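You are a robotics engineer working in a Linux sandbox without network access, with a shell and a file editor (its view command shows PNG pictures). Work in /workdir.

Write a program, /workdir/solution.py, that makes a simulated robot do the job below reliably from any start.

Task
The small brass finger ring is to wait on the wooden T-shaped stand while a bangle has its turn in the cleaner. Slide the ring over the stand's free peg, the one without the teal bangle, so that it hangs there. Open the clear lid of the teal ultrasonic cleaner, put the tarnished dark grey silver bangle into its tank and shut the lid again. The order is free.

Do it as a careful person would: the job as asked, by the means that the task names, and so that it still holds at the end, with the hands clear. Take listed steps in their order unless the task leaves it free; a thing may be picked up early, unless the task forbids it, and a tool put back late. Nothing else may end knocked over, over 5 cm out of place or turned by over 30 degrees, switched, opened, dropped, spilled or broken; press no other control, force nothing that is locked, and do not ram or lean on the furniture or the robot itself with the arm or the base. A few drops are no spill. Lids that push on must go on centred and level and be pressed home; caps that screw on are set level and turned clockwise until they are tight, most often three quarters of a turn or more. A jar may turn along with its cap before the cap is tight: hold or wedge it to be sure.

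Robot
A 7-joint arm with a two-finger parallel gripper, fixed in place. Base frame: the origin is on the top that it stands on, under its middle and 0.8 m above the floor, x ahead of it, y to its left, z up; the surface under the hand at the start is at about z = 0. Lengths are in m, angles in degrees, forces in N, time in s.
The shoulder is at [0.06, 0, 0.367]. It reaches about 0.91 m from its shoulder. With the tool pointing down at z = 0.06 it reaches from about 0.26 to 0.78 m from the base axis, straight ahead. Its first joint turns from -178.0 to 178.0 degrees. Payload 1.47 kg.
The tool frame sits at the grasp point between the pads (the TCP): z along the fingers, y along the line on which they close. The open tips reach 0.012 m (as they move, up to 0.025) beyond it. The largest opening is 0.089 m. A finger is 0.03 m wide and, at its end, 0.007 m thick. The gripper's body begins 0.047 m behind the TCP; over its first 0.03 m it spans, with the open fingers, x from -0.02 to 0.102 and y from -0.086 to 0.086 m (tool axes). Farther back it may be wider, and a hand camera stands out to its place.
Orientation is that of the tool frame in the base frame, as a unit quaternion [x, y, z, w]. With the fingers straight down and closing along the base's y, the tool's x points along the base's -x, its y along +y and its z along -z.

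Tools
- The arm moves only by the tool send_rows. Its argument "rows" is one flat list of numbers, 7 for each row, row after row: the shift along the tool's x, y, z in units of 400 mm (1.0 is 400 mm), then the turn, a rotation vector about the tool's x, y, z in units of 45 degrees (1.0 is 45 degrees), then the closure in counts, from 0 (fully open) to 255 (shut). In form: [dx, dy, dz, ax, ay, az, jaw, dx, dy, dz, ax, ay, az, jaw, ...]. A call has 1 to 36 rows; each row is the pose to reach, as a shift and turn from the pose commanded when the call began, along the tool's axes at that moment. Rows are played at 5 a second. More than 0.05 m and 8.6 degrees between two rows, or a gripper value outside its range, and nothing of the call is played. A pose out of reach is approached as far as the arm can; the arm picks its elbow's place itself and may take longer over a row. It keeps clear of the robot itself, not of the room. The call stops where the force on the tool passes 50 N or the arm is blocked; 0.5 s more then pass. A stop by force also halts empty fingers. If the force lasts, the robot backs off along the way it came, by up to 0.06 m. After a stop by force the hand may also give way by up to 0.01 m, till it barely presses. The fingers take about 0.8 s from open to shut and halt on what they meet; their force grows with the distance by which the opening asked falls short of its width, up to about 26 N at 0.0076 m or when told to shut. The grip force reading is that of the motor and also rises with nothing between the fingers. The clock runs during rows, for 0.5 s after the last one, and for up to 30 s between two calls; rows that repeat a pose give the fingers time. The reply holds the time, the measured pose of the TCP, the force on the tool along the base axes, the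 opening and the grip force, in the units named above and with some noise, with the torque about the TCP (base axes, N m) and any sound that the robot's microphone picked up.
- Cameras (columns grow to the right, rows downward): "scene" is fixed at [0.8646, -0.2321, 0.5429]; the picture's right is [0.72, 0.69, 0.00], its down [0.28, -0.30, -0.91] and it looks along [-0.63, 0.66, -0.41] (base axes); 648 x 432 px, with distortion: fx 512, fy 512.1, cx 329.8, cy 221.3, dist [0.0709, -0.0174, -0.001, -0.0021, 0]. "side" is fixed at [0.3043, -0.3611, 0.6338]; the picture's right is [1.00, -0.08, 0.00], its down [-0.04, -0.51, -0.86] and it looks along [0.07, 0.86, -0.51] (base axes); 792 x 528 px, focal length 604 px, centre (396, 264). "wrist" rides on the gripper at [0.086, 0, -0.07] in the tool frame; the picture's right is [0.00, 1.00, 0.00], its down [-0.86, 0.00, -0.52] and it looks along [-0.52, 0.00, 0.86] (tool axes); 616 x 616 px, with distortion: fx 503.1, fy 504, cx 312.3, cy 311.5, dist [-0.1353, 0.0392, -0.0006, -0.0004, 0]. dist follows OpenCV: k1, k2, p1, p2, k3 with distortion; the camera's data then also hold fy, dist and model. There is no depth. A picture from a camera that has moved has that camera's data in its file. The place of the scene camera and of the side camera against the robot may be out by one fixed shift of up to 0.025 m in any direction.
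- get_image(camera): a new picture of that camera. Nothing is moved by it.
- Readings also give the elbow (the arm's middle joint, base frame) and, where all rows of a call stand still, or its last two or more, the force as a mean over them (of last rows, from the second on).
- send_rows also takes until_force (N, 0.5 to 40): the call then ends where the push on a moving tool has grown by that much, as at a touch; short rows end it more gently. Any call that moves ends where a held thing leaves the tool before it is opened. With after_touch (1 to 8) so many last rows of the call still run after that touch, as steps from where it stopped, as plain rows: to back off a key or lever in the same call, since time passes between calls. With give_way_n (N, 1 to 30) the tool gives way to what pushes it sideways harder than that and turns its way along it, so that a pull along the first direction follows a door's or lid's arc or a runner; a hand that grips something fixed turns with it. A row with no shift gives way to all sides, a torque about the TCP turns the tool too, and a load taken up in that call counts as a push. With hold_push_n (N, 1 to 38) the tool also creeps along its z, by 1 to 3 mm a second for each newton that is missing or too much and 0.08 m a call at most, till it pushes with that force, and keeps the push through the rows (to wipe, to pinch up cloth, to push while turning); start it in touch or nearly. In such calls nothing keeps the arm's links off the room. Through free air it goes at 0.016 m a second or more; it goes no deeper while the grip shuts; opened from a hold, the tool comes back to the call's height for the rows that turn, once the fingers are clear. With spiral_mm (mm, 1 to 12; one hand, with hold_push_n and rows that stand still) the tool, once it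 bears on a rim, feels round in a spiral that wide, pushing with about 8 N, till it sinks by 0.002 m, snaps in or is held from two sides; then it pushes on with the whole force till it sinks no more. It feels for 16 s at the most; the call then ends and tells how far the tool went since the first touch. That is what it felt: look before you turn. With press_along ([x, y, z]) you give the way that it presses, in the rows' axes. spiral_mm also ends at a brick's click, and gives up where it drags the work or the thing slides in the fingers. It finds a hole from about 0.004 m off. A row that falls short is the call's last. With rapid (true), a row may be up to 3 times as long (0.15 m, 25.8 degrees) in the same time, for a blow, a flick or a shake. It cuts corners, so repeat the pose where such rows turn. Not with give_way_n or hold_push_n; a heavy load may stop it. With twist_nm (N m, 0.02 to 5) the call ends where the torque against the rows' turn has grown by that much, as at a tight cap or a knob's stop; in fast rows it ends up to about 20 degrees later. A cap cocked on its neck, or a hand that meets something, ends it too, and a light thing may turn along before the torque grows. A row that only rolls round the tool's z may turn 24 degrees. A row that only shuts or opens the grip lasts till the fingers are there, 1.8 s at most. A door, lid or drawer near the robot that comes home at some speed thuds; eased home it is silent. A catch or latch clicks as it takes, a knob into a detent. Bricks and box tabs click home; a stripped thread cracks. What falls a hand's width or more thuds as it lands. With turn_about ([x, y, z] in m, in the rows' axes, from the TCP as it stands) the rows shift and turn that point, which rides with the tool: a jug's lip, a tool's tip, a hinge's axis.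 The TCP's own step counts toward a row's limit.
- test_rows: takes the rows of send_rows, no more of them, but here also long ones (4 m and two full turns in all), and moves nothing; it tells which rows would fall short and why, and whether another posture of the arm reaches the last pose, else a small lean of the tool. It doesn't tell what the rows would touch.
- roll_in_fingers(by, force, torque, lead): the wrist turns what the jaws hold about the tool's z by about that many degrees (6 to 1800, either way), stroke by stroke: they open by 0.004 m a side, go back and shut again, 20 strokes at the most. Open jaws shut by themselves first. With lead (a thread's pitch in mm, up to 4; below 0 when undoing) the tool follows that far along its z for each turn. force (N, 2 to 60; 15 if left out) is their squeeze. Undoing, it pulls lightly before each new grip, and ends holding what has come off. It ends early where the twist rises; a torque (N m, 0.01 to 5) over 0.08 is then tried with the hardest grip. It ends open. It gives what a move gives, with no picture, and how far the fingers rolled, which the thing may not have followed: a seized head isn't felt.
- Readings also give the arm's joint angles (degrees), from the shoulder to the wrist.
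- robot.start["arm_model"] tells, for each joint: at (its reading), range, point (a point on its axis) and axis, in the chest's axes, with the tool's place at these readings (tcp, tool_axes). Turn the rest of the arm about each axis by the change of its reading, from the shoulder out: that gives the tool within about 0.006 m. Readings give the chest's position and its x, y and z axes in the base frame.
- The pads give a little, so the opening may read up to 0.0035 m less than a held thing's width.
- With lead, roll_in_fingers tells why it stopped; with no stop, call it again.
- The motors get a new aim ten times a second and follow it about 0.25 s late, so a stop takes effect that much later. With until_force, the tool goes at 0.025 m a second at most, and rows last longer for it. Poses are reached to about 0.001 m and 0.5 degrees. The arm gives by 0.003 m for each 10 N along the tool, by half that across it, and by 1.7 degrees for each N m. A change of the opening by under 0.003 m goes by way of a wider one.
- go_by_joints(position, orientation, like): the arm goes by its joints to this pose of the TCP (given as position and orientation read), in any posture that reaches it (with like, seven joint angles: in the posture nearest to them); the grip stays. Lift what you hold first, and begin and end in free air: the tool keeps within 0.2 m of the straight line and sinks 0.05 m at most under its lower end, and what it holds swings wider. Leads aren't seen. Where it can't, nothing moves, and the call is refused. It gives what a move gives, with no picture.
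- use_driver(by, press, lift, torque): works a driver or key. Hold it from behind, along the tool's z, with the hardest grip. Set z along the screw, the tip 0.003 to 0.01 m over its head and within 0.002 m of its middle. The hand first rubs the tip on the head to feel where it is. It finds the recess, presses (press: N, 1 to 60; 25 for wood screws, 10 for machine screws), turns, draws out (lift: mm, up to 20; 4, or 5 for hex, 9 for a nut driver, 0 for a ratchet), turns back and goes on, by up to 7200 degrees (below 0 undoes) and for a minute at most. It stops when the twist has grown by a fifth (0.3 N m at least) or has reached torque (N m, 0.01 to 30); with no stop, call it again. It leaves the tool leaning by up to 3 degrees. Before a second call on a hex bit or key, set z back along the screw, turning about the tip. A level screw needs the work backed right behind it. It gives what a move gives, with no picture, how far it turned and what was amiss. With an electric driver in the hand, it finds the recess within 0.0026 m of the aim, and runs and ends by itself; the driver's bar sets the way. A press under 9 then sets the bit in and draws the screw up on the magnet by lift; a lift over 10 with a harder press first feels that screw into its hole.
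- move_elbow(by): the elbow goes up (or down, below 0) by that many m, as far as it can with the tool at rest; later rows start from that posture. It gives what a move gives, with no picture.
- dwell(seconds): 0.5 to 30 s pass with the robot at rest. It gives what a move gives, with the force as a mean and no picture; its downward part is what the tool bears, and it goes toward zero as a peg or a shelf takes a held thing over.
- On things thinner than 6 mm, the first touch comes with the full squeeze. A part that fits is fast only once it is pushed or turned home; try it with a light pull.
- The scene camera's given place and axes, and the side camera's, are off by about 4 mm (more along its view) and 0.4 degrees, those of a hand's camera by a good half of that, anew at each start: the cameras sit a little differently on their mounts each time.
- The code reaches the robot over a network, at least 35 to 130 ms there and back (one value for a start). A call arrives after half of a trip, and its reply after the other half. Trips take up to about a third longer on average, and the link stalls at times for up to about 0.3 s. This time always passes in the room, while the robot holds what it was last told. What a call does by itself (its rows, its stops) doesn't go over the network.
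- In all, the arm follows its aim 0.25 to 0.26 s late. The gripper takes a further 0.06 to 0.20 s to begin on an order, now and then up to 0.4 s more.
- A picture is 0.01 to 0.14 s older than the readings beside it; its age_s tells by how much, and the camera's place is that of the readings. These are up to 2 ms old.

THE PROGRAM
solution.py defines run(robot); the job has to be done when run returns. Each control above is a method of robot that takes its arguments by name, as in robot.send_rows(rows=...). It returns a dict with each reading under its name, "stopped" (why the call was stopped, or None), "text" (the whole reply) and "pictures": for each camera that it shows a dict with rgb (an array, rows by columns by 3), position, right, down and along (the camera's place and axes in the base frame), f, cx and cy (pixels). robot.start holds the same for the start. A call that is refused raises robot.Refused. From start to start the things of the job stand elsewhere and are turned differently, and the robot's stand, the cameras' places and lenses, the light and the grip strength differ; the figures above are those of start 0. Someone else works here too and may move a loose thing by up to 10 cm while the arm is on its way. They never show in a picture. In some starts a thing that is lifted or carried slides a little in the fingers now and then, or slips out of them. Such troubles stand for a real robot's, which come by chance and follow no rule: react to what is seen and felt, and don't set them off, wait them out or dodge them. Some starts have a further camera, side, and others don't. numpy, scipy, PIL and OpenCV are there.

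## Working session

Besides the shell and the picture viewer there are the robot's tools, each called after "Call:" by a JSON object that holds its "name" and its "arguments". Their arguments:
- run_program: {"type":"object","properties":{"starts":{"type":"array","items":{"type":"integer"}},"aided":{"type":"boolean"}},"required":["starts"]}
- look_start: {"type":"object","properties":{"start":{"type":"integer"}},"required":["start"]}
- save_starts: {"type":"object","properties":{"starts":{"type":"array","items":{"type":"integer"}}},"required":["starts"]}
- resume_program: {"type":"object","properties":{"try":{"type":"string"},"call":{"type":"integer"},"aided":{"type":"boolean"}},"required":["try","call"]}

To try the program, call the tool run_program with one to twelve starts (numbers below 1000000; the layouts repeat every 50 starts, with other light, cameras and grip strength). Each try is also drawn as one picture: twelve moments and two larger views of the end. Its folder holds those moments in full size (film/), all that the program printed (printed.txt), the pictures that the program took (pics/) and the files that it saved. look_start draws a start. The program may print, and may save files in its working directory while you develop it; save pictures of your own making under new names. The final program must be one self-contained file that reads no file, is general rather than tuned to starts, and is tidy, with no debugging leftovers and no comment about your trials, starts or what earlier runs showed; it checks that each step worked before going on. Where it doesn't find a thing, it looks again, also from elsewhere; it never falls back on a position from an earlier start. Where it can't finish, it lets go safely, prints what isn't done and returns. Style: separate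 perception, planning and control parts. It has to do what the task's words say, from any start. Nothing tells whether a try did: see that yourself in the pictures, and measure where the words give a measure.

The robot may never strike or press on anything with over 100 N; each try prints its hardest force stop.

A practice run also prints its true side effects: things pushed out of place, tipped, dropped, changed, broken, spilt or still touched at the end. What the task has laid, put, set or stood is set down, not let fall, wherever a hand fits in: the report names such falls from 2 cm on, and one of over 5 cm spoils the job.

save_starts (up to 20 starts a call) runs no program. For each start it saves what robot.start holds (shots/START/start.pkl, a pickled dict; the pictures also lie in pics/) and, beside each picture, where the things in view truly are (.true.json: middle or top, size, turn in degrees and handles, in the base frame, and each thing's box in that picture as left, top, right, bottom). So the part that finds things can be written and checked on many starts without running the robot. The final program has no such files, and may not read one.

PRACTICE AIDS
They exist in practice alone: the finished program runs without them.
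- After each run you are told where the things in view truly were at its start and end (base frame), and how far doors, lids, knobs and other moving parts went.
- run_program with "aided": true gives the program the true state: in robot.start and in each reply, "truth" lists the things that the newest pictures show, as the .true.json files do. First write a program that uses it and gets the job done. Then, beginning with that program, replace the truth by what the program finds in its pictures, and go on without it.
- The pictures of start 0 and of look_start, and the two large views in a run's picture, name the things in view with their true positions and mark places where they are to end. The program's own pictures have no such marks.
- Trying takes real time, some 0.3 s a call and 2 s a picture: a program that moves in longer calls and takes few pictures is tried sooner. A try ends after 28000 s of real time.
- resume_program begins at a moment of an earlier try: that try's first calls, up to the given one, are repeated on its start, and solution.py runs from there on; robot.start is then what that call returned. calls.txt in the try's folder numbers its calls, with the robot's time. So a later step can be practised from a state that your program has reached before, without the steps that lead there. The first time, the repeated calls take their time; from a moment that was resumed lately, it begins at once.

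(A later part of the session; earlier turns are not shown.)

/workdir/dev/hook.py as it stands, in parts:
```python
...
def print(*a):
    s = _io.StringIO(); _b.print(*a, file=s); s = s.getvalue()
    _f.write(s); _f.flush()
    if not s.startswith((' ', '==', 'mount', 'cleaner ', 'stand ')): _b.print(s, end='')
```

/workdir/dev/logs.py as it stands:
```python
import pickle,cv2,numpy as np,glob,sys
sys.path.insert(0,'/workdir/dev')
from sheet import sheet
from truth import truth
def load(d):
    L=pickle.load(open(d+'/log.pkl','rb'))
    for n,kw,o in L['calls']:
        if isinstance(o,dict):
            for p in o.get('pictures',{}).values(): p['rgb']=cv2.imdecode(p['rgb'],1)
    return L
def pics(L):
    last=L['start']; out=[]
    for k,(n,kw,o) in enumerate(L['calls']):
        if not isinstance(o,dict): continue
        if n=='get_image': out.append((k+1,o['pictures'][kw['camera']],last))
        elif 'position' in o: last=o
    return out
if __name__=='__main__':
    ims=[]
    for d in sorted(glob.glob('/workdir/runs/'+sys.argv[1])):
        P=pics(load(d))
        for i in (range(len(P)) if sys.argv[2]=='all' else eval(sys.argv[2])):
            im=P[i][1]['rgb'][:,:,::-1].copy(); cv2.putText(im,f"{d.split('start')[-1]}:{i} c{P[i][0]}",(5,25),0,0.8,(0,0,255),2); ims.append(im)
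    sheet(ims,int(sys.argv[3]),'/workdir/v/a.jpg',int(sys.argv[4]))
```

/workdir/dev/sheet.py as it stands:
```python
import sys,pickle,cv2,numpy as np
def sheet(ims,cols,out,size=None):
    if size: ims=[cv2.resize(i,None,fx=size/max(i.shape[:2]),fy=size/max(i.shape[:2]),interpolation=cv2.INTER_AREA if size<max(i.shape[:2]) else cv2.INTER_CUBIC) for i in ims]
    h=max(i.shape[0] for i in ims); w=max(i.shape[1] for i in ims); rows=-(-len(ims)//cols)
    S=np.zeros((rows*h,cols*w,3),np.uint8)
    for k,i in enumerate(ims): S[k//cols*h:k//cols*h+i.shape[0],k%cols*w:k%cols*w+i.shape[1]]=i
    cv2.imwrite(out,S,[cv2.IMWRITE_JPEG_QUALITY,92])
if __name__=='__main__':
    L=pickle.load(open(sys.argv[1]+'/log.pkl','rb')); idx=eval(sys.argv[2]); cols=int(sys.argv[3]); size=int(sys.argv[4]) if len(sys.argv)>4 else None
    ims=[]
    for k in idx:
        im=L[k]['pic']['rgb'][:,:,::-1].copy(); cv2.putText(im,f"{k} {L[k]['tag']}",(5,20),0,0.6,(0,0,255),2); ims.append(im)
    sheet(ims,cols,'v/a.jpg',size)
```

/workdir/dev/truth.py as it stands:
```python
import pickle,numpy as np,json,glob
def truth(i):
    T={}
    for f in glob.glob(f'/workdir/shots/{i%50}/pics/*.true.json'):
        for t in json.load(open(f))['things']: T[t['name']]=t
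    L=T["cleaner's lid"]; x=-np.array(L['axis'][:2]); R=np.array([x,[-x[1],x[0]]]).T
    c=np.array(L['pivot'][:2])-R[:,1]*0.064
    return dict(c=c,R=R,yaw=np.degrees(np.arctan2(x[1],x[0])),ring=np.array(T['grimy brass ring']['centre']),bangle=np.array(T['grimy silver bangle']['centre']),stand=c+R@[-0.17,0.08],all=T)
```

Call:
{"name": "run_program", "arguments": {"starts": [1,2,3,4,5,6,7,8]}}

```text
start 1: the program ran to its end; ended at 338 s after 202 calls; force stops 0; side effects: none; picture: runs/013_start1/film.png
truly, at the start (base frame, m): grimy brass ring middle [0.545, 0.119, 0.002], turned -71.0 degrees; right peg of the stand top [0.447, 0.43, 0.215], turned 0.0 degrees; cleaner's lid middle [0.56, 0.358, 0.095], turned to -0.0 degrees (shut 0.0, open 100.0); grimy silver bangle middle [0.661, 0.091, 0.002], turned 91.0 degrees; cleaner's tank top [0.56, 0.36, 0.035], turned 0.0 degrees; enamelled bangle middle [0.343, 0.444, 0.191], turned 0.0 degrees; engraved barrel bead middle [0.136, 0.339, 0.005], turned 99.0 degrees; large crystal bead middle [0.07, 0.33, 0.005], turned 140.0 degrees; large crystal bead middle [0.066, 0.341, 0.005], turned 0.0 degrees; zigzag tube bead middle [0.131, 0.316, 0.005], turned 60.0 degrees; zigzag tube bead middle [0.133, 0.325, 0.004], turned 71.0 degrees; large crystal bead middle [0.06, 0.331, 0.005], turned 70.0 degrees; striped glass pendant middle [0.089, 0.322, 0.004], turned 8.0 degrees; twisted glass bead middle [0.098, 0.299, 0.005], turned 162.0 degrees; small crystal bead middle [0.084, 0.358, 0.003], turned -109.0 degrees; small wooden bead middle [0.092, 0.347, 0.002], turned 0.0 degrees
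truly, at the end (base frame, m): grimy brass ring middle [0.448, 0.433, 0.208], turned 167.0 degrees; right peg of the stand top [0.447, 0.43, 0.215], turned 0.0 degrees; cleaner's lid middle [0.56, 0.358, 0.095], turned to -0.0 degrees (shut 0.0, open 100.0); grimy silver bangle middle [0.559, 0.361, 0.038], turned 50.0 degrees; cleaner's tank top [0.56, 0.36, 0.035], turned 0.0 degrees; enamelled bangle middle [0.343, 0.444, 0.191], turned 0.0 degrees; display stand middle [0.393, 0.44, 0.114], turned 0.0 degrees; cleaner's time key middle [0.52, 0.28, 0.035], slid to -0.0 (shut 0.0, open 0.002); small glass bead middle [0.316, 0.332, 0.002], turned -21.0 degrees; small glass bead middle [0.306, 0.353, 0.002], turned -83.0 degrees; ear wire middle [0.295, 0.304, 0.001], turned -127.0 degrees; jump ring middle [0.295, 0.33, 0.0], turned 137.0 degrees; ultrasonic cleaner middle [0.56, 0.341, 0.046], turned 0.0 degrees; beaded ball middle [0.254, 0.26, 0.011], turned 32.0 degrees; findings dish middle [0.34, 0.16, 0.014], turned 0.0 degrees; small wooden bead middle [0.295, 0.392, 0.002], turned -152.0 degrees
truly, parts that move: cleaner's lid turns from 0 (shut) to 100 (open) degrees: -0 at the start, -0 to 97.4 on the way, -0 at the end; threaded glass bead turns from -152 (shut) to 168 (open) degrees: -0 at the start, -0 to -0 on the way, -0 at the end; cleaner's time key slides from 0 (shut) to 2 (open) mm: -0 at the start, -0 to -0 on the way, -0 at the end; earring hook turns from -100 (shut) to 100 (open) degrees: -0 at the start, -0 to -0 on the way, -0 at the end; cleaner's start key slides from 0 (shut) to 2 (open) mm: -0 at the start, -0 to -0 on the way, -0 at the end; UV lamp's start key slides from 0 (shut) to 2 (open) mm: -0 at the start, -0 to -0 on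 the way, -0 at the end; UV lamp's drawer slides from 0 (shut) to 85 (open) mm: 0 at the start, 0 to 0 on the way, 0 at the end; polisher's switch turns from -10 (shut) to 10 (open) degrees: -10 at the start, -10 to -10 on the way, -10 at the end
load_bangle: the held thing left the tool; the commanded pose is now the measured one
check_hold: the bangle slipped out of the fingers
hang_ring: the held thing left the tool; the commanded pose is now the measured one
check_hold: the ring slipped out of the fingers
The job is done.

start 2: the program ran to its end; ended at 478 s after 268 calls; force stops 0; side effects: grimy ring was dropped, not set down; picture: runs/013_start2/film.png
truly, at the start (base frame, m): grimy brass ring middle [0.27, 0.056, 0.002], turned -96.0 degrees; right peg of the stand top [0.397, 0.43, 0.215], turned 0.0 degrees; cleaner's lid middle [0.51, 0.358, 0.095], turned to -0.0 degrees (shut 0.0, open 100.0); grimy silver bangle middle [0.484, 0.05, 0.002], turned 17.0 degrees; cleaner's tank top [0.51, 0.36, 0.035], turned 0.0 degrees; enamelled bangle middle [0.293, 0.444, 0.191], turned 0.0 degrees
truly, at the end (base frame, m): grimy brass ring middle [0.397, 0.433, 0.208], turned 5.0 degrees; right peg of the stand top [0.398, 0.43, 0.215], turned 0.0 degrees; cleaner's lid middle [0.51, 0.358, 0.095], turned to -0.0 degrees (shut 0.0, open 100.0); grimy silver bangle middle [0.511, 0.36, 0.038], turned -43.0 degrees; enamelled bangle middle [0.293, 0.444, 0.191], turned 0.0 degrees; display stand middle [0.343, 0.44, 0.114], turned 0.0 degrees; cleaner's time key middle [0.47, 0.28, 0.035], slid to -0.0 (shut 0.0, open 0.002); small glass bead middle [0.266, 0.332, 0.002], turned -21.0 degrees; small glass bead middle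 [0.256, 0.353, 0.002], turned -83.0 degrees; ear wire middle [0.245, 0.304, 0.001], turned -127.0 degrees; jump ring middle [0.245, 0.33, 0.0], turned 137.0 degrees; ultrasonic cleaner middle [0.51, 0.341, 0.046], turned 0.0 degrees; beaded ball middle [0.204, 0.26, 0.011], turned 32.0 degrees; findings dish middle [0.29, 0.16, 0.014], turned 0.0 degrees; small wooden bead middle [0.245, 0.392, 0.002], turned -152.0 degrees; earring hook middle [0.206, 0.307, 0.002], turned to -0.0 degrees (shut -100.0, open 100.0)
truly, parts that move: cleaner's lid turns from 0 (shut) to 100 (open) degrees: -0 at the start, -0 to 96.8 on the way, -0 at the end; cleaner's time key slides from 0 (shut) to 2 (open) mm: -0 at the start, -0 to -0 on the way, -0 at the end; cleaner's start key slides from 0 (shut) to 2 (open) mm: -0 at the start, -0 to -0 on the way, -0 at the end; earring hook turns from -100 (shut) to 100 (open) degrees: -0 at the start, -0 to -0 on the way, -0 at the end; UV lamp's start key slides from 0 (shut) to 2 (open) mm: -0 at the start, -0 to -0 on the way, -0 at the end; UV lamp's drawer slides from 0 (shut) to 85 (open) mm: 0 at the start, 0 to 0 on the way, 0 at the end; organiser lid turns from 0 (shut) to 178 (open) degrees: -0 at the start, -0 to -0 on the way, -0 at the end
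hang_ring: the held thing left the tool; the commanded pose is now the measured one
check_hold: the ring slipped out of the fingers
hang_ring: the held thing left the tool; the commanded pose is now the measured one
check_hold: the ring slipped out of the fingers
hang_ring: the fingers missed the ring
The job is done.

start 3: the program ran to its end; ended at 256 s after 145 calls; force stops 0; side effects: none; picture: runs/013_start3/film.png
truly, at the start (base frame, m): grimy brass ring middle [0.575, 0.049, 0.002], turned 104.0 degrees; right peg of the stand top [0.397, 0.43, 0.215], turned 0.0 degrees; cleaner's lid middle [0.51, 0.358, 0.095], turned to -0.0 degrees (shut 0.0, open 100.0); grimy silver bangle middle [0.502, -0.023, 0.002], turned -99.0 degrees; cleaner's tank top [0.51, 0.36, 0.035], turned 0.0 degrees; enamelled bangle middle [0.293, 0.444, 0.191], turned 0.0 degrees; display stand middle [0.343, 0.44, 0.114], turned 0.0 degrees; amber resin bead middle [0.194, 0.436, 0.012], turned 0.0 degrees; whole cowrie shell middle [0.209, 0.403, 0.005], turned -89.0 degrees; ground-open cowrie shell middle [0.202, 0.383, 0.006], turned -30.0 degrees; ground-open cowrie shell middle [0.191, 0.404, 0.005], turned -96.0 degrees; pliers handle middle [0.166, 0.447, 0.01], turned to -0.0 degrees (shut 0.0, open 26.0); spiral bead middle [0.161, 0.394, 0.006], turned -3.0 degrees; spiral bead earring middle [0.149, 0.392, 0.006], turned 0.0 degrees; head pin middle [0.181, 0.391, 0.001], turned 0.0 degrees; small wooden bead middle [0.194, 0.354, 0.003], turned -8.0 degrees
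truly, at the end (base frame, m): grimy brass ring middle [0.398, 0.434, 0.208], turned 177.0 degrees; right peg of the stand top [0.398, 0.43, 0.215], turned 0.0 degrees; cleaner's lid middle [0.51, 0.358, 0.095], turned to -0.0 degrees (shut 0.0, open 100.0); grimy silver bangle middle [0.51, 0.359, 0.038], turned 170.0 degrees; enamelled bangle middle [0.293, 0.444, 0.191], turned 0.0 degrees; display stand middle [0.343, 0.44, 0.114], turned 0.0 degrees; cleaner's time key middle [0.47, 0.28, 0.035], slid to -0.0 (shut 0.0, open 0.002); small glass bead middle [0.266, 0.332, 0.002], turned -21.0 degrees; small glass bead middle [0.256, 0.353, 0.002], turned -83.0 degrees; ear wire middle [0.245, 0.304, 0.001], turned -127.0 degrees; jump ring middle [0.245, 0.33, 0.0], turned 137.0 degrees; ultrasonic cleaner middle [0.51, 0.341, 0.046], turned 0.0 degrees; beaded ball middle [0.204, 0.26, 0.011], turned 32.0 degrees; findings dish middle [0.29, 0.16, 0.014], turned 0.0 degrees; small wooden bead middle [0.245, 0.392, 0.002], turned -152.0 degrees; earring hook middle [0.206, 0.307, 0.002], turned to -0.0 degrees (shut -100.0, open 100.0)
truly, parts that move: cleaner's lid turns from 0 (shut) to 100 (open) degrees: -0 at the start, -0 to 97.4 on the way, -0 at the end; pliers handle turns from 0 (shut) to 26 (open) degrees: -0 at the start, -0 to -0 on the way, -0 at the end; cleaner's time key slides from 0 (shut) to 2 (open) mm: -0 at the start, -0 to -0 on the way, -0 at the end; cleaner's start key slides from 0 (shut) to 2 (open) mm: -0 at the start, -0 to -0 on the way, -0 at the end; earring hook turns from -100 (shut) to 100 (open) degrees: -0 at the start, -0 to -0 on the way, -0 at the end; UV lamp's start key slides from 0 (shut) to 2 (open) mm: -0 at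 the start, -0 to -0 on the way, -0 at the end; UV lamp's drawer slides from 0 (shut) to 85 (open) mm: 0 at the start, 0 to 0 on the way, 0 at the end; polisher's switch turns from -10 (shut) to 10 (open) degrees: -10 at the start, -10 to -10 on the way, -10 at the end
The job is done.

start 4: the program ran to its end; ended at 479 s after 282 calls; force stops 0; side effects: none; picture: runs/013_start4/film.png
truly, at the start (base frame, m): grimy brass ring middle [0.317, 0.087, 0.002], turned -86.0 degrees; right peg of the stand top [0.447, 0.43, 0.215], turned 0.0 degrees; cleaner's lid middle [0.56, 0.358, 0.095], turned to -0.0 degrees (shut 0.0, open 100.0); grimy silver bangle middle [0.427, -0.021, 0.002], turned -73.0 degrees; cleaner's tank top [0.56, 0.36, 0.035], turned 0.0 degrees; enamelled bangle middle [0.343, 0.444, 0.191], turned 0.0 degrees; engraved barrel bead middle [0.164, 0.356, 0.006], turned -65.0 degrees; engraved barrel bead middle [0.136, 0.339, 0.005], turned 99.0 degrees; wire hoop middle [0.122, 0.412, 0.004], turned 62.0 degrees; spiral bead earring middle [0.199, 0.392, 0.006], turned 0.0 degrees; abalone shell middle [0.154, 0.457, 0.008], turned 0.0 degrees; wire hoop middle [0.123, 0.413, 0.003], turned 80.0 degrees; brooch needle middle [0.17, 0.383, 0.002], turned to -0.0 degrees (shut 0.0, open 120.0); zigzag tube bead middle [0.133, 0.325, 0.004], turned 71.0 degrees; wire hoop middle [0.122, 0.411, 0.002], turned 65.0 degrees; zigzag tube bead middle [0.145, 0.322, 0.004], turned -173.0 degrees
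truly, at the end (base frame, m): grimy brass ring middle [0.376, 0.425, 0.02], turned -59.0 degrees; right peg of the stand top [0.447, 0.43, 0.215], turned 0.0 degrees; cleaner's lid middle [0.56, 0.358, 0.095], turned to -0.0 degrees (shut 0.0, open 100.0); grimy silver bangle middle [0.559, 0.361, 0.038], turned -36.0 degrees; cleaner's tank top [0.56, 0.36, 0.035], turned 0.0 degrees; enamelled bangle middle [0.343, 0.444, 0.191], turned 0.0 degrees; display stand middle [0.393, 0.44, 0.114], turned 0.0 degrees; cleaner's time key middle [0.52, 0.28, 0.035], slid to -0.0 (shut 0.0, open 0.002); small glass bead middle [0.316, 0.332, 0.002], turned -21.0 degrees; ear wire middle [0.295, 0.304, 0.001], turned -127.0 degrees; small glass bead middle [0.306, 0.353, 0.002], turned -83.0 degrees; ultrasonic cleaner middle [0.56, 0.341, 0.046], turned 0.0 degrees; beaded ball middle [0.254, 0.26, 0.011], turned 32.0 degrees; findings dish middle [0.34, 0.16, 0.014], turned 0.0 degrees; small wooden bead middle [0.295, 0.392, 0.002], turned -152.0 degrees; earring hook middle [0.256, 0.307, 0.002], turned to -0.0 degrees (shut -100.0, open 100.0)
truly, parts that move: cleaner's lid turns from 0 (shut) to 100 (open) degrees: -0 at the start, -0 to 97 on the way, -0 at the end; brooch needle turns from 0 (shut) to 120 (open) degrees: -0 at the start, -0 to -0 on the way, -0 at the end; threaded glass bead turns from -152 (shut) to 168 (open) degrees: -0 at the start, -0 to -0 on the way, -0 at the end; cleaner's time key slides from 0 (shut) to 2 (open) mm: -0 at the start, -0 to -0 on the way, -0 at the end; earring hook turns from -100 (shut) to 100 (open) degrees: -0 at the start, -0 to -0 on the way, -0 at the end; cleaner's start key slides from 0 (shut) to 2 (open) mm: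 -0 at the start, -0 to -0 on the way, -0 at the end; UV lamp's start key slides from 0 (shut) to 2 (open) mm: -0 at the start, -0 to -0 on the way, -0 at the end; UV lamp's drawer slides from 0 (shut) to 85 (open) mm: 0 at the start, 0 to 0 on the way, 0 at the end
load_bangle: the held thing left the tool; the commanded pose is now the measured one
check_hold: the bangle slipped out of the fingers
hang_ring: the held thing left the tool; the commanded pose is now the measured one
check_hold: the ring slipped out of the fingers
hang_ring: the ring lies where the hand cannot take it
hang_ring: the ring lies where the hand cannot take it
hang_ring: the ring lies where the hand cannot take it
hang_ring: the ring lies where the hand cannot take it
hang_ring: the ring lies where the hand cannot take it
hang_ring: the ring lies where the hand cannot take it
hang_ring: the ring lies where the hand cannot take it
Not done: hanging the ring

start 5: the program ran to its end; ended at 429 s after 248 calls; force stops 0; side effects: none; picture: runs/013_start5/film.png
truly, at the start (base frame, m): grimy brass ring middle [0.58, 0.084, 0.002], turned -144.0 degrees; right peg of the stand top [0.397, 0.43, 0.215], turned 0.0 degrees; cleaner's lid middle [0.51, 0.358, 0.095], turned to -0.0 degrees (shut 0.0, open 100.0); grimy silver bangle middle [0.431, 0.057, 0.002], turned 170.0 degrees; cleaner's tank top [0.51, 0.36, 0.035], turned 0.0 degrees; enamelled bangle middle [0.293, 0.444, 0.191], turned 0.0 degrees; findings dish middle [0.29, 0.16, 0.014], turned 0.0 degrees; cleaner's time key middle [0.47, 0.28, 0.035], slid to -0.0 (shut 0.0, open 0.002); ear wire middle [0.361, 0.125, 0.001], turned 64.0 degrees; small wooden bead middle [0.256, 0.227, 0.002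], turned 155.0 degrees; beaded ball middle [0.204, 0.26, 0.011], turned 32.0 degrees; cleaner's start key middle [0.55, 0.28, 0.035], slid to -0.0 (shut 0.0, open 0.002); display stand middle [0.343, 0.44, 0.114], turned 0.0 degrees; silver thread spool middle [0.159, 0.187, 0.012], turned -178.0 degrees; ear wire middle [0.245, 0.304, 0.001], turned -127.0 degrees; crochet bead middle [0.166, 0.244, 0.013], turned 8.0 degrees
truly, at the end (base frame, m): grimy brass ring middle [0.436, 0.477, 0.002], turned -130.0 degrees; right peg of the stand top [0.397, 0.43, 0.215], turned 0.0 degrees; cleaner's lid middle [0.51, 0.358, 0.095], turned to -0.0 degrees (shut 0.0, open 100.0); grimy silver bangle middle [0.51, 0.36, 0.038], turned 124.0 degrees; cleaner's tank top [0.51, 0.36, 0.035], turned 0.0 degrees; enamelled bangle middle [0.293, 0.444, 0.191], turned 0.0 degrees; display stand middle [0.343, 0.44, 0.114], turned 0.0 degrees; cleaner's time key middle [0.47, 0.28, 0.035], slid to -0.0 (shut 0.0, open 0.002); small glass bead middle [0.266, 0.332, 0.002], turned -21.0 degrees; small glass bead middle [0.256, 0.353, 0.002], turned -83.0 degrees; ear wire middle [0.245, 0.304, 0.001], turned -127.0 degrees; jump ring middle [0.245, 0.33, 0.0], turned 137.0 degrees; ultrasonic cleaner middle [0.51, 0.341, 0.046], turned 0.0 degrees; beaded ball middle [0.204, 0.26, 0.011], turned 32.0 degrees; findings dish middle [0.29, 0.16, 0.014], turned 0.0 degrees; small wooden bead middle [0.245, 0.392, 0.002], turned -152.0 degrees
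truly, parts that move: cleaner's lid turns from 0 (shut) to 100 (open) degrees: -0 at the start, -0 to 96.7 on the way, -0 at the end; cleaner's time key slides from 0 (shut) to 2 (open) mm: -0 at the start, -0 to -0 on the way, -0 at the end; cleaner's start key slides from 0 (shut) to 2 (open) mm: -0 at the start, -0 to -0 on the way, -0 at the end; earring hook turns from -100 (shut) to 100 (open) degrees: -0 at the start, -0 to -0 on the way, -0 at the end; UV lamp's start key slides from 0 (shut) to 2 (open) mm: -0 at the start, -0 to -0 on the way, -0 at the end; UV lamp's drawer slides from 0 (shut) to 85 (open) mm: 0 at the start, 0 to 0 on the way, 0 at the end
hang_ring: the held thing left the tool; the commanded pose is now the measured one
check_hold: the ring slipped out of the fingers
hang_ring: the ring lies where the hand cannot take it
hang_ring: the ring lies where the hand cannot take it
hang_ring: the ring lies where the hand cannot take it
hang_ring: the ring lies where the hand cannot take it
hang_ring: the ring lies where the hand cannot take it
hang_ring: the ring lies where the hand cannot take it
hang_ring: the ring lies where the hand cannot take it
Not done: hanging the ring

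start 6: the program ran to its end; ended at 291 s after 173 calls; force stops 0; side effects: none; picture: runs/013_start6/film.png
truly, at the start (base frame, m): grimy brass ring middle [0.685, 0.081, 0.002], turned -27.0 degrees; right peg of the stand top [0.497, 0.43, 0.215], turned 0.0 degrees; cleaner's lid middle [0.61, 0.358, 0.095], turned to -0.0 degrees (shut 0.0, open 100.0); grimy silver bangle middle [0.813, 0.239, 0.002], turned 100.0 degrees; cleaner's tank top [0.61, 0.36, 0.035], turned 0.0 degrees; enamelled bangle middle [0.393, 0.444, 0.191], turned 0.0 degrees; display stand middle [0.443, 0.44, 0.114], turned 0.0 degrees
truly, at the end (base frame, m): grimy brass ring middle [0.497, 0.433, 0.208], turned 1.0 degrees; right peg of the stand top [0.497, 0.43, 0.215], turned 0.0 degrees; cleaner's lid middle [0.61, 0.432, 0.161], turned to 97.3 degrees (shut 0.0, open 100.0); grimy silver bangle middle [0.611, 0.36, 0.038], turned 70.0 degrees; enamelled bangle middle [0.393, 0.444, 0.191], turned 0.0 degrees; display stand middle [0.443, 0.44, 0.114], turned 0.0 degrees; cleaner's time key middle [0.57, 0.28, 0.035], slid to -0.0 (shut 0.0, open 0.002); small glass bead middle [0.366, 0.332, 0.002], turned -21.0 degrees; small glass bead middle [0.356, 0.353, 0.002], turned -83.0 degrees; ear wire middle [0.345, 0.304, 0.001], turned -127.0 degrees; ultrasonic cleaner middle [0.61, 0.341, 0.046], turned 0.0 degrees; beaded ball middle [0.304, 0.26, 0.011], turned 32.0 degrees; findings dish middle [0.39, 0.16, 0.014], turned 0.0 degrees; small wooden bead middle [0.345, 0.392, 0.002], turned -152.0 degrees; earring hook middle [0.306, 0.307, 0.002], turned to -0.0 degrees (shut -100.0, open 100.0); ear wire middle [0.309, 0.326, 0.001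], turned 0.0 degrees
truly, parts that move: cleaner's lid turns from 0 (shut) to 100 (open) degrees: -0 at the start, -0 to 97.3 on the way, 97.3 at the end; earring hook turns from -100 (shut) to 100 (open) degrees: -0 at the start, -0 to -0 on the way, -0 at the end; cleaner's time key slides from 0 (shut) to 2 (open) mm: -0 at the start, -0 to -0 on the way, -0 at the end; cleaner's start key slides from 0 (shut) to 2 (open) mm: -0 at the start, -0 to -0 on the way, -0 at the end; UV lamp's start key slides from 0 (shut) to 2 (open) mm: -0 at the start, -0 to -0 on the way, -0 at the end; UV lamp's drawer slides from 0 (shut) to 85 (open) mm: 0 at the start, 0 to 0 on the way, 0 at the end; polisher's switch turns from -10 (shut) to 10 (open) degrees: -10 at the start, -10 to -10 on the way, -10 at the end
shut_lid: there is no clear way to where the hand has to go
shut_lid: there is no clear way to where the hand has to go
shut_lid: there is no clear way to where the hand has to go
Not done: shutting the lid

start 7: the program ran to its end; ended at 547 s after 351 calls; force stops 0; side effects: grimy bangle was dropped, not set down; picture: runs/013_start7/film.png
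truly, at the start (base frame, m): grimy brass ring middle [0.602, 0.113, 0.002], turned -177.0 degrees; right peg of the stand top [0.447, 0.43, 0.215], turned 0.0 degrees; cleaner's lid middle [0.56, 0.358, 0.095], turned to -0.0 degrees (shut 0.0, open 100.0); grimy silver bangle middle [0.399, 0.285, 0.002], turned 135.0 degrees; cleaner's tank top [0.56, 0.36, 0.035], turned 0.0 degrees; ear wire middle [0.411, 0.125, 0.001], turned 64.0 degrees; findings dish middle [0.34, 0.16, 0.014], turned 0.0 degrees; small glass bead middle [0.286, 0.166, 0.002], turned 168.0 degrees
truly, at the end (base frame, m): grimy brass ring middle [0.448, 0.434, 0.208], turned 0.0 degrees; right peg of the stand top [0.448, 0.43, 0.215], turned 0.0 degrees; cleaner's lid middle [0.56, 0.358, 0.095], turned to -0.0 degrees (shut 0.0, open 100.0); grimy silver bangle middle [0.51, 0.259, 0.022], turned 17.0 degrees; cleaner's tank top [0.56, 0.36, 0.035], turned 0.0 degrees; enamelled bangle middle [0.343, 0.444, 0.191], turned 0.0 degrees; display stand middle [0.393, 0.44, 0.114], turned 0.0 degrees; cleaner's time key middle [0.52, 0.28, 0.035], slid to -0.0 (shut 0.0, open 0.002); small glass bead middle [0.316, 0.332, 0.002], turned -21.0 degrees; small glass bead middle [0.306, 0.353, 0.002], turned -83.0 degrees; ear wire middle [0.295, 0.304, 0.001], turned -127.0 degrees; ultrasonic cleaner middle [0.56, 0.341, 0.046], turned 0.0 degrees; beaded ball middle [0.254, 0.26, 0.011], turned 32.0 degrees; findings dish middle [0.34, 0.16, 0.014], turned 0.0 degrees; small wooden bead middle [0.295, 0.392, 0.002], turned -152.0 degrees; earring hook middle [0.256, 0.307, 0.002], turned to -0.0 degrees (shut -100.0, open 100.0)
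truly, parts that move: cleaner's lid turns from 0 (shut) to 100 (open) degrees: -0 at the start, -0 to 96.7 on the way, -0 at the end; cleaner's time key slides from 0 (shut) to 2 (open) mm: -0 at the start, -0 to -0 on the way, -0 at the end; cleaner's start key slides from 0 (shut) to 2 (open) mm: -0 at the start, -0 to -0 on the way, -0 at the end; earring hook turns from -100 (shut) to 100 (open) degrees: -0 at the start, -0 to -0 on the way, -0 at the end; UV lamp's start key slides from 0 (shut) to 2 (open) mm: -0 at the start, -0 to -0 on the way, -0 at the end; UV lamp's drawer slides from 0 (shut) to 85 (open) mm: 0 at the start, 0 to 0 on the way, 0 at the end; pliers handle turns from 0 (shut) to 26 (open) degrees: -0 at the start, -0 to -0 on the way, -0 at the end; brooch needle turns from 0 (shut) to 120 (open) degrees: -0 at the start, -0 to -0 on the way, -0 at the end
load_bangle: stopped in row 6: the held thing left the tool; the commanded pose is now the measured one
check_hold: the bangle slipped out of the fingers
load_bangle: the held thing left the tool; the commanded pose is now the measured one
check_hold: the bangle slipped out of the fingers
go_to: there is no clear way to where the hand has to go
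load_bangle: the bangle is not in sight
go_to: there is no clear way to where the hand has to go
load_bangle: the bangle is not in sight
go_to: there is no clear way to where the hand has to go
load_bangle: the bangle is not in sight
go_to: there is no clear way to where the hand has to go
load_bangle: the bangle is not in sight
go_to: there is no clear way to where the hand has to go
load_bangle: the bangle is not in sight
go_to: there is no clear way to where the hand has to go
load_bangle: the bangle is not in sight
Not done: putting the bangle into the tank

start 8: the program ran to its end; ended at 253 s after 145 calls; force stops 0; side effects: none; picture: runs/013_start8/film.png
truly, at the start (base frame, m): grimy brass ring middle [0.439, 0.167, 0.002], turned 11.0 degrees; right peg of the stand top [0.397, 0.43, 0.215], turned 0.0 degrees; cleaner's lid middle [0.51, 0.358, 0.095], turned to -0.0 degrees (shut 0.0, open 100.0); grimy silver bangle middle [0.589, 0.096, 0.002], turned 92.0 degrees; cleaner's tank top [0.51, 0.36, 0.035], turned 0.0 degrees; enamelled bangle middle [0.293, 0.444, 0.191], turned 0.0 degrees; abalone shell middle [0.104, 0.457, 0.008], turned 0.0 degrees; engraved barrel bead middle [0.114, 0.356, 0.006], turned -65.0 degrees; spiral bead earring middle [0.149, 0.392, 0.006], turned 0.0 degrees; wire hoop middle [0.072, 0.412, 0.004], turned 62.0 degrees; brooch needle middle [0.12, 0.383, 0.002], turned to -0.0 degrees (shut 0.0, open 120.0); wire hoop middle [0.073, 0.413, 0.003], turned 80.0 degrees; brooch needle middle [0.13, 0.408, 0.002], turned to -0.0 degrees (shut 0.0, open 120.0); spiral bead middle [0.161, 0.394, 0.006], turned -3.0 degrees; wire hoop middle [0.072, 0.411, 0.002], turned 65.0 degrees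; pliers handle middle [0.166, 0.447, 0.01], turned to -0.0 degrees (shut 0.0, open 26.0)
truly, at the end (base frame, m): grimy brass ring middle [0.397, 0.434, 0.208], turned -179.0 degrees; right peg of the stand top [0.398, 0.43, 0.215], turned 0.0 degrees; cleaner's lid middle [0.51, 0.358, 0.095], turned to -0.0 degrees (shut 0.0, open 100.0); grimy silver bangle middle [0.51, 0.36, 0.038], turned 2.0 degrees; cleaner's tank top [0.51, 0.36, 0.035], turned 0.0 degrees; enamelled bangle middle [0.293, 0.444, 0.191], turned 0.0 degrees; display stand middle [0.343, 0.44, 0.114], turned 0.0 degrees; cleaner's time key middle [0.47, 0.28, 0.035], slid to -0.0 (shut 0.0, open 0.002); small glass bead middle [0.266, 0.332, 0.002], turned -21.0 degrees; small glass bead middle [0.256, 0.353, 0.002], turned -83.0 degrees; ear wire middle [0.245, 0.304, 0.001], turned -127.0 degrees; jump ring middle [0.245, 0.33, 0.0], turned 137.0 degrees; ultrasonic cleaner middle [0.51, 0.341, 0.046], turned 0.0 degrees; beaded ball middle [0.204, 0.26, 0.011], turned 32.0 degrees; findings dish middle [0.29, 0.16, 0.014], turned 0.0 degrees; small wooden bead middle [0.245, 0.392, 0.002], turned -152.0 degrees
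truly, parts that move: cleaner's lid turns from 0 (shut) to 100 (open) degrees: -0 at the start, -0 to 96.9 on the way, -0 at the end; brooch needle turns from 0 (shut) to 120 (open) degrees: -0 at the start, -0 to -0 on the way, -0 at the end; brooch needle turns from 0 (shut) to 120 (open) degrees: -0 at the start, -0 to -0 on the way, -0 at the end; pliers handle turns from 0 (shut) to 26 (open) degrees: -0 at the start, -0 to -0 on the way, -0 at the end; cleaner's time key slides from 0 (shut) to 2 (open) mm: -0 at the start, -0 to -0 on the way, -0 at the end; cleaner's start key slides from 0 (shut) to 2 (open) mm: -0 at the start, -0 to -0 on the way, -0 at the end; earring hook turns from -100 (shut) to 100 (open) degrees: -0 at the start, -0 to -0 on the way, -0 at the end; UV lamp's start key slides from 0 (shut) to 2 (open) mm: -0 at the start, -0 to -0 on the way, -0 at the end
The job is done.
```

```bash
cd /workdir && cat > dev/slips.py <<'E'
import sys; sys.path.insert(0,'/workdir/dev')
import pickle,glob,numpy as np
from scipy.spatial.transform import Rotation as R
for d in sorted(glob.glob('/workdir/runs/'+sys.argv[1])):
    L=pickle.load(open(d+'/log.pkl','rb')); C=[(k+1,n,o) for k,(n,kw,o) in enumerate(L['calls']) if isinstance(o,dict) and n!='get_image']
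    for i,(k,n,o) in enumerate(C):
        if o.get('stopped') and 'left the tool' in o['stopped']:
            j=i-1
            while C[j][2]['grip_force']>3 and j>0: j-=1
            print(d.split('/')[-1],'slip at call',k)
            for k2,n2,o2 in C[j+1:i+1]:
                z=R.from_quat(o2['orientation']).as_matrix()[:,2]
                print('   ',k2,n2[:5],o2['time'],np.round(o2['position'],3),'tilt %.0f'%np.degrees(np.arccos(-z[2])),o2['finger_gap'],o2['grip_force'])
E
python dev/slips.py "013_*"; grep -h "held " runs/013_start[12457]/dev.txt | cut -c1-90 | head -50
```

```text
013_start1 slip at call 60
    54 send_ 94.6 [0.662 0.092 0.02 ] tilt nan 0.068 22.4
    55 send_ 96.3 [0.661 0.091 0.028] tilt 0 0.068 28.2
    56 send_ 98.7 [0.661 0.091 0.155] tilt 0 0.068 27.3
    57 dwell 99.7 [0.661 0.091 0.155] tilt 0 0.068 27.1
    59 go_by 102.1 [0.619 0.192 0.155] tilt 0 0.068 26.7
    60 go_by 103.4 [0.602 0.222 0.155] tilt 1 0.0577 0.1
013_start1 slip at call 141
    138 send_ 239.7 [0.545 0.119 0.025] tilt 0 0.0242 23.6
    139 send_ 241.4 [0.545 0.119 0.035] tilt 0 0.0242 23.8
    140 send_ 243.8 [0.545 0.118 0.164] tilt 0 0.0242 23.4
    141 go_by 245.5 [0.52  0.13  0.163] tilt 7 0.0141 0.0
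013_start2 slip at call 146
    143 send_ 270.3 [0.391 0.056 0.025] tilt 0 0.0237 23.9
    144 send_ 272.1 [0.39  0.056 0.035] tilt 0 0.0237 23.9
    145 send_ 274.5 [0.389 0.057 0.164] tilt 0 0.0237 23.7
    146 go_by 276.9 [0.325 0.17  0.174] tilt 34 0.0141 0.0
013_start2 slip at call 176
    171 send_ 317.1 [0.333 0.227 0.025] tilt 0 0.0238 23.4
    172 send_ 318.9 [0.334 0.227 0.035] tilt 0 0.0238 22.9
    173 send_ 321.3 [0.334 0.226 0.165] tilt 0 0.0238 23.2
    174 go_by 323.5 [0.31  0.216 0.162] tilt 12 0.0238 22.9
    175 go_by 325.3 [0.289 0.227 0.169] tilt 26 0.0238 23.4
    176 go_by 326.8 [0.284 0.238 0.177] tilt 31 0.0142 0.1
013_start4 slip at call 63
    56 send_ 96.8 [ 0.428 -0.021  0.02 ] tilt nan 0.0675 21.6
    57 send_ 98.6 [ 0.428 -0.021  0.03 ] tilt nan 0.0675 26.8
    58 send_ 101.0 [ 0.427 -0.022  0.156] tilt nan 0.0675 26.8
    59 dwell 102.0 [ 0.427 -0.022  0.155] tilt nan 0.0675 27.0
    61 go_by 104.2 [0.5   0.057 0.162] tilt 0 0.0675 26.8
    62 go_by 105.7 [0.546 0.16  0.162] tilt 0 0.0675 27.1
    63 go_by 107.6 [0.561 0.279 0.154] tilt 0 0.0565 0.1
013_start4 slip at call 151
    144 send_ 252.2 [0.317 0.087 0.025] tilt nan 0.0241 22.1
    145 send_ 254.0 [0.317 0.087 0.036] tilt 0 0.0241 21.3
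    146 send_ 256.4 [0.316 0.088 0.165] tilt 0 0.0241 21.6
    147 go_by 258.8 [0.305 0.115 0.164] tilt 13 0.0241 20.9
    148 go_by 260.6 [0.302 0.158 0.172] tilt 27 0.0241 21.5
    149 go_by 262.4 [0.315 0.209 0.192] tilt 41 0.0241 21.2
    150 go_by 264.4 [0.346 0.261 0.226] tilt 56 0.0241 21.5
    151 go_by 266.3 [0.396 0.299 0.268] tilt 70 0.0148 0.0
013_start5 slip at call 120
    115 send_ 209.8 [0.58  0.083 0.025] tilt 0 0.0236 27.6
    116 send_ 211.6 [0.579 0.084 0.035] tilt 0 0.0236 27.4
    117 send_ 214.0 [0.58  0.084 0.164] tilt 0 0.0236 27.6
    118 go_by 216.2 [0.47  0.164 0.174] tilt 24 0.0236 26.9
    119 go_by 218.0 [0.388 0.246 0.214] tilt 48 0.0236 27.1
    120 go_by 220.1 [0.348 0.299 0.271] tilt 70 0.0129 0.0
013_start7 slip at call 65
    63 send_ 113.0 [0.4   0.285 0.02 ] tilt 0 0.0671 27.2
    64 send_ 114.8 [0.4   0.285 0.029] tilt 0 0.0671 27.4
    65 send_ 116.4 [0.401 0.286 0.107] tilt 1 0.057 0.1
013_start7 slip at call 106
    98 send_ 172.1 [0.412 0.275 0.02 ] tilt 0 0.0678 22.3
    99 send_ 173.9 [0.41  0.275 0.028] tilt 0 0.0678 22.8
    100 send_ 176.2 [0.41  0.275 0.154] tilt 0 0.0678 22.3
    101 dwell 177.3 [0.41  0.275 0.154] tilt 0 0.0678 22.7
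    103 go_by 180.0 [0.441 0.282 0.192] tilt 0 0.0678 22.9
    104 go_by 181.6 [0.466 0.285 0.233] tilt 0 0.0678 23.2
    105 go_by 183.2 [0.487 0.285 0.277] tilt 0 0.0678 23.1
    106 go_by 184.8 [0.509 0.286 0.246] tilt 1 0.0585 0.2
    held bangle [-0.7 -0.1 17.7] [0.2 0.  0. ] support 0.98 88 gap 0.068
   [stop] 60 go_by_joints the held thing left the tool; the commanded pose is now the meas
load_bangle: the held thing left the tool; the commanded pose is now the measured one
    held bangle [-0.5 -0.  17.4] [0.1 0.3 0. ] support 0.71 84 gap 0.0673
    held bangle [-0.7  0.1 17.7] [0.3 0.2 0. ] support 0.67 85 gap 0.0673
   [stop] 141 go_by_joints the held thing left the tool; the commanded pose is now the mea
hang_ring: the held thing left the tool; the commanded pose is now the measured one
    held ring [-0.3 -0.  23.3] [-0.1  0.3 -0. ] support 0.86 84 gap 0.0242
    held ring [-0.4 -0.  23.3] [-0.  -0.1  0. ] support 0.92 84 gap 0.0242
    held ring [-0.3 -0.  23.2] [0.  0.7 0. ] support 0.82 84 gap 0.0242
    held bangle [-0.3 -0.  17.3] [0.1 0.5 0. ] support 0.93 88 gap 0.068
    held bangle [-0.4  0.1 17.5] [0.3 0.1 0. ] support 0.69 88 gap 0.068
   [stop] 146 go_by_joints the held thing left the tool; the commanded pose is now the mea
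hang_ring: the held thing left the tool; the commanded pose is now the measured one
   [stop] 176 go_by_joints the held thing left the tool; the commanded pose is now the mea
hang_ring: the held thing left the tool; the commanded pose is now the measured one
    held ring [-0.2  0.  23.1] [-0.1  0.4 -0. ] support 0.79 84 gap 0.0243
    held ring [-0.4  0.  23.2] [-0.   0.1 -0. ] support 0.89 84 gap 0.0243
    held ring [-0.4  0.  23.2] [-0.   0.2 -0. ] support 0.87 84 gap 0.0243
    held bangle [-0.4  0.  17.5] [0.1 0.2 0. ] support 1.00 85 gap 0.0675
   [stop] 63 go_by_joints the held thing left the tool; the commanded pose is now the meas
load_bangle: the held thing left the tool; the commanded pose is now the measured one
    held bangle [ 0.7 -0.  17.7] [0.5 0.4 0. ] support 0.69 84 gap 0.067
    held bangle [ 0.8  0.1 17.5] [0.2 0.2 0. ] support 0.64 84 gap 0.067
   [stop] 151 go_by_joints the held thing left the tool; the commanded pose is now the mea
hang_ring: the held thing left the tool; the commanded pose is now the measured one
    held bangle [-0.2  0.  17.5] [0.  0.2 0. ] support 0.96 84 gap 0.0664
    held bangle [-0.1  0.1 17.8] [ 0.  -0.3 -0. ] support 0.63 84 gap 0.0664
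   [stop] 120 go_by_joints the held thing left the tool; the commanded pose is now the mea
hang_ring: the held thing left the tool; the commanded pose is now the measured one
   [stop] 65 send_rows stopped in row 6: the held thing left the tool; the commanded pose 
load_bangle: stopped in row 6: the held thing left the tool; the commanded pose is now the
    held bangle [ 0.9  0.1 17.4] [0.  0.7 0. ] support 0.75 88 gap 0.0678
   [stop] 106 go_by_joints the held thing left the tool; the commanded pose is now the mea
load_bangle: the held thing left the tool; the commanded pose is now the measured one
    held ring [-0.2  0.  22.9] [-0.  1. -0.] support 0.72 80 gap 0.0236
    held ring [-0.3  0.  23.1] [-0.   0.4 -0. ] support 0.69 80 gap 0.0236
    held ring [-0.3 -0.2 23.1] [0.  1.7 0. ] support 0.60 82 gap 0.0236/workdir/dev/slips.py:13: RuntimeWarning: invalid value encountered in arccos
  print('   ',k2,n2[:5],o2['time'],np.round(o2['position'],3),'tilt %.0f'%np.degrees(np.arccos(-z[2])),o2['finger_gap'],o2['grip_force'])
```

```bash
cd /workdir && sed -n '/== hang_ring/,$p' runs/013_start2/dev.txt | grep -v trim | cut -c1-130 | head -70; python dev/logs.py "013_start2" "range(-24,-6)" 6 300
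```

```text
== hang_ring
    travel [258.7  92.7 195.7] [179.9 -31.2 -74.9] [ 46. -24.   3. 165. -28.  60. 142.] legs 2
    ring [0.2703 0.0557 0.002 ] strength 0.68 support 0.91 96 [0.121 0.06 ] mismatch 0.13
    travel [300.  -66.5 248. ] [179.9   3.8 -75.1] [-19. -39.   1. 164.   4.  58.  55.] legs 2
    views apart 35
    grasp (30, -15, 0.0325, 0.024, False) cost 2.32
    travel [266.3  53.4 168. ] [180.  15.  30.] [ 17. -22.   0. 166.  -4.  50. -10.] legs 2
    ring [0.2698 0.0562 0.002 ] strength 0.82 support 0.88 96 [0.131 0.065] mismatch 0.14
    ring [0.2701 0.056  0.002 ] strength 0.73 support 0.54 96 [0.132 0.066] mismatch 0.15
    touch [-0.1 -0.   0.1] growth 0.0004
    gripped 0.0236 [-0.1  0.1  0.5]
    travel [386.3  53.4 168. ] [180.  15.  30.] [ 12.   1.  -0. 144.  -6.  50. -14.] legs 1
    travel [399.2  18.7 195.7] [179.9 -31.2  99.6] [ -12.   -2.   -0.  145.   35.   56. -138.] legs 3
    ring [0.3902 0.0562 0.002 ] strength 0.71 support 0.93 96 [0.121 0.059] mismatch 0.14
    travel [401.  -23.  182.5] [179.9   3.8 -80.3] [ -6.  -8.   0. 153.   6.  37.  70.] legs 4
    views apart 35
    grasp (75, 0, 0.0325, 0.024, True) cost 0.09
    travel [390.2  56.2 164.6] [180.   0.  75.] [ 10.  -7.  -0. 156.  -0.  31. -65.] legs 3
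    ring [0.3903 0.0559 0.002 ] strength 0.79 support 0.88 96 [0.133 0.065] mismatch 0.16
    ring [0.3905 0.0556 0.002 ] strength 0.58 support 0.95 96 [0.133 0.063] mismatch 0.17
    touch [ 0.3 -0.1 -0.1] growth 0.0004
    gripped 0.0237 [ 0.5 -0.1  0.2]
    travel [347.4 300.2 268.7] [-175.7  -71.1   86.2] [  20.   -6.   -1.  155.   96.   64. -146.] legs 2
   [stop] 146 go_by_joints the held thing left the tool; the commanded pose is now the measured one
hang_ring: the held thing left the tool; the commanded pose is now the measured one
check_hold: the ring slipped out of the fingers
    travel [347.4 300.2 268.7] [-175.7  -71.1   86.2] [  20.   -6.   -1.  155.   96.   64. -146.] legs 1
  stand [340.  441.9   2. ] [0.3 1.5 0.1] support 0.94 436
    teal 0.96 0.00
    hanging [ 51.7  13.5 207. ] [96.3 -0.2  3.6] support 0.30 96
    travel [347.8 139.8 193.7] [179.9 -31.2 122.8] [  10.   -5.   -1.  149.   35.   55. -139.] legs 2
    ring [0.3327 0.2271 0.002 ] strength 0.75 support 0.93 96 [0.125 0.062] mismatch 0.12
    travel [322.9 147.8 182.5] [179.9   3.8 -95.2] [ 27. -19.   1. 163.   6.  33. 118.] legs 5
    views apart 35
    grasp (285, 0, 0.0325, 0.024, True) cost 0.11
    travel [332.7 227.1 164.6] [-180.    0.  -75.] [ 40.  -4.   0. 152.   0.  32. 115.] legs 1
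    ring [0.3335 0.227  0.002 ] strength 0.89 support 0.90 96 [0.135 0.061] mismatch 0.21
    ring [0.3332 0.2269 0.002 ] strength 0.61 support 0.92 96 [0.138 0.065] mismatch 0.22
    touch [ 0.1  0.4 -0.1] growth 0.0004
    gripped 0.0238 [-0.1  0.4  0.2]
    travel [347.2 300.5 271.2] [-175.7  -70.2   86.1] [  21.   -7.   -1.  155.   95.   63. -145.] legs 5
   [stop] 176 go_by_joints the held thing left the tool; the commanded pose is now the measured one
hang_ring: the held thing left the tool; the commanded pose is now the measured one
check_hold: the ring slipped out of the fingers
    travel [347.2 300.5 271.2] [-175.7  -70.2   86.1] [  21.   -7.   -1.  155.   95.   63. -145.] legs 3
  stand [340.1 442.    2.2] [0.3 1.4 0.3] support 0.94 434
    teal 0.97 0.00
    hanging [ 51.7  13.3 207. ] [96.4 -0.3  6.2] support 0.26 96
    travel [313.9 214.  193.7] [179.9 -31.2 136.8] [  24.   -3.   -0.  147.   35.   55. -138.] legs 1
    ring [0.2313 0.2762 0.002 ] strength 0.61 support 1.00 96 [0.12  0.064] mismatch 0.08
    travel [234.2 252.6 197.9] [179.9 -13.2 -76.8] [ 59. -11.   1. 151. -11.  50. 145.] legs 5
    views apart 18
    grasp (30, 0, 0.0325, 0.024, True) cost 5.37
    travel [231.3 276.2 164.6] [180.   0.  30.] [ 58.  -9.   0. 158.   0.  31.  28.] legs 2
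    ring [0.232  0.2762 0.002 ] strength 0.79 support 0.82 96 [0.134 0.068] mismatch 0.16
    ring [0.2322 0.276  0.002 ] strength 0.48 support 0.79 96 [0.13  0.065] mismatch 0.13
    touch [-0.3  0.8  2.6] growth 0.0004
    gripped 0.0146 [0.2 1.2 4.1]
hang_ring: the fingers missed the ring
    travel [347.6 300.5 271.3] [-175.7  -70.3   86.3] [  20.   -7.   -1.  155.   95.   63. -145.] legs 3
  stand [339.8 441.5   2. ] [0.3 1.4 0.3] support 0.94 434
    teal 0.95 0.00
    hanging [ 51.6  13.2 207. ] [97.6 -0.5  7.5] support 0.30 96
    travel [265.  258.3 195.7] [179.9 -31.2 148.2] [  36.   -4.   -1.  147.   35.   56. -138.] legs 1
    ring [0.2307 0.2772 0.002 ] strength 0.67 support 1.00 96 [0.121 0.063] mismatch 0.08
    travel [233.6 253.6 197.9] [179.9 -13.2 -76.6] [ 59. -11.   1. 151. -11.  50. 145.] legs 5
    views apart 18
    grasp (60, 0, 0.0325, 0.024, True) cost 3.39
    travel [230.7 277.2 164.6] [180.   0.  60.] [ 58.  -9.  -0. 158.   0.  31.  -2.] legs 3
    ring [0.2317 0.277  0.002 ] strength 0.78 support 0.75 96 [0.131 0.068] mismatch 0.13
```

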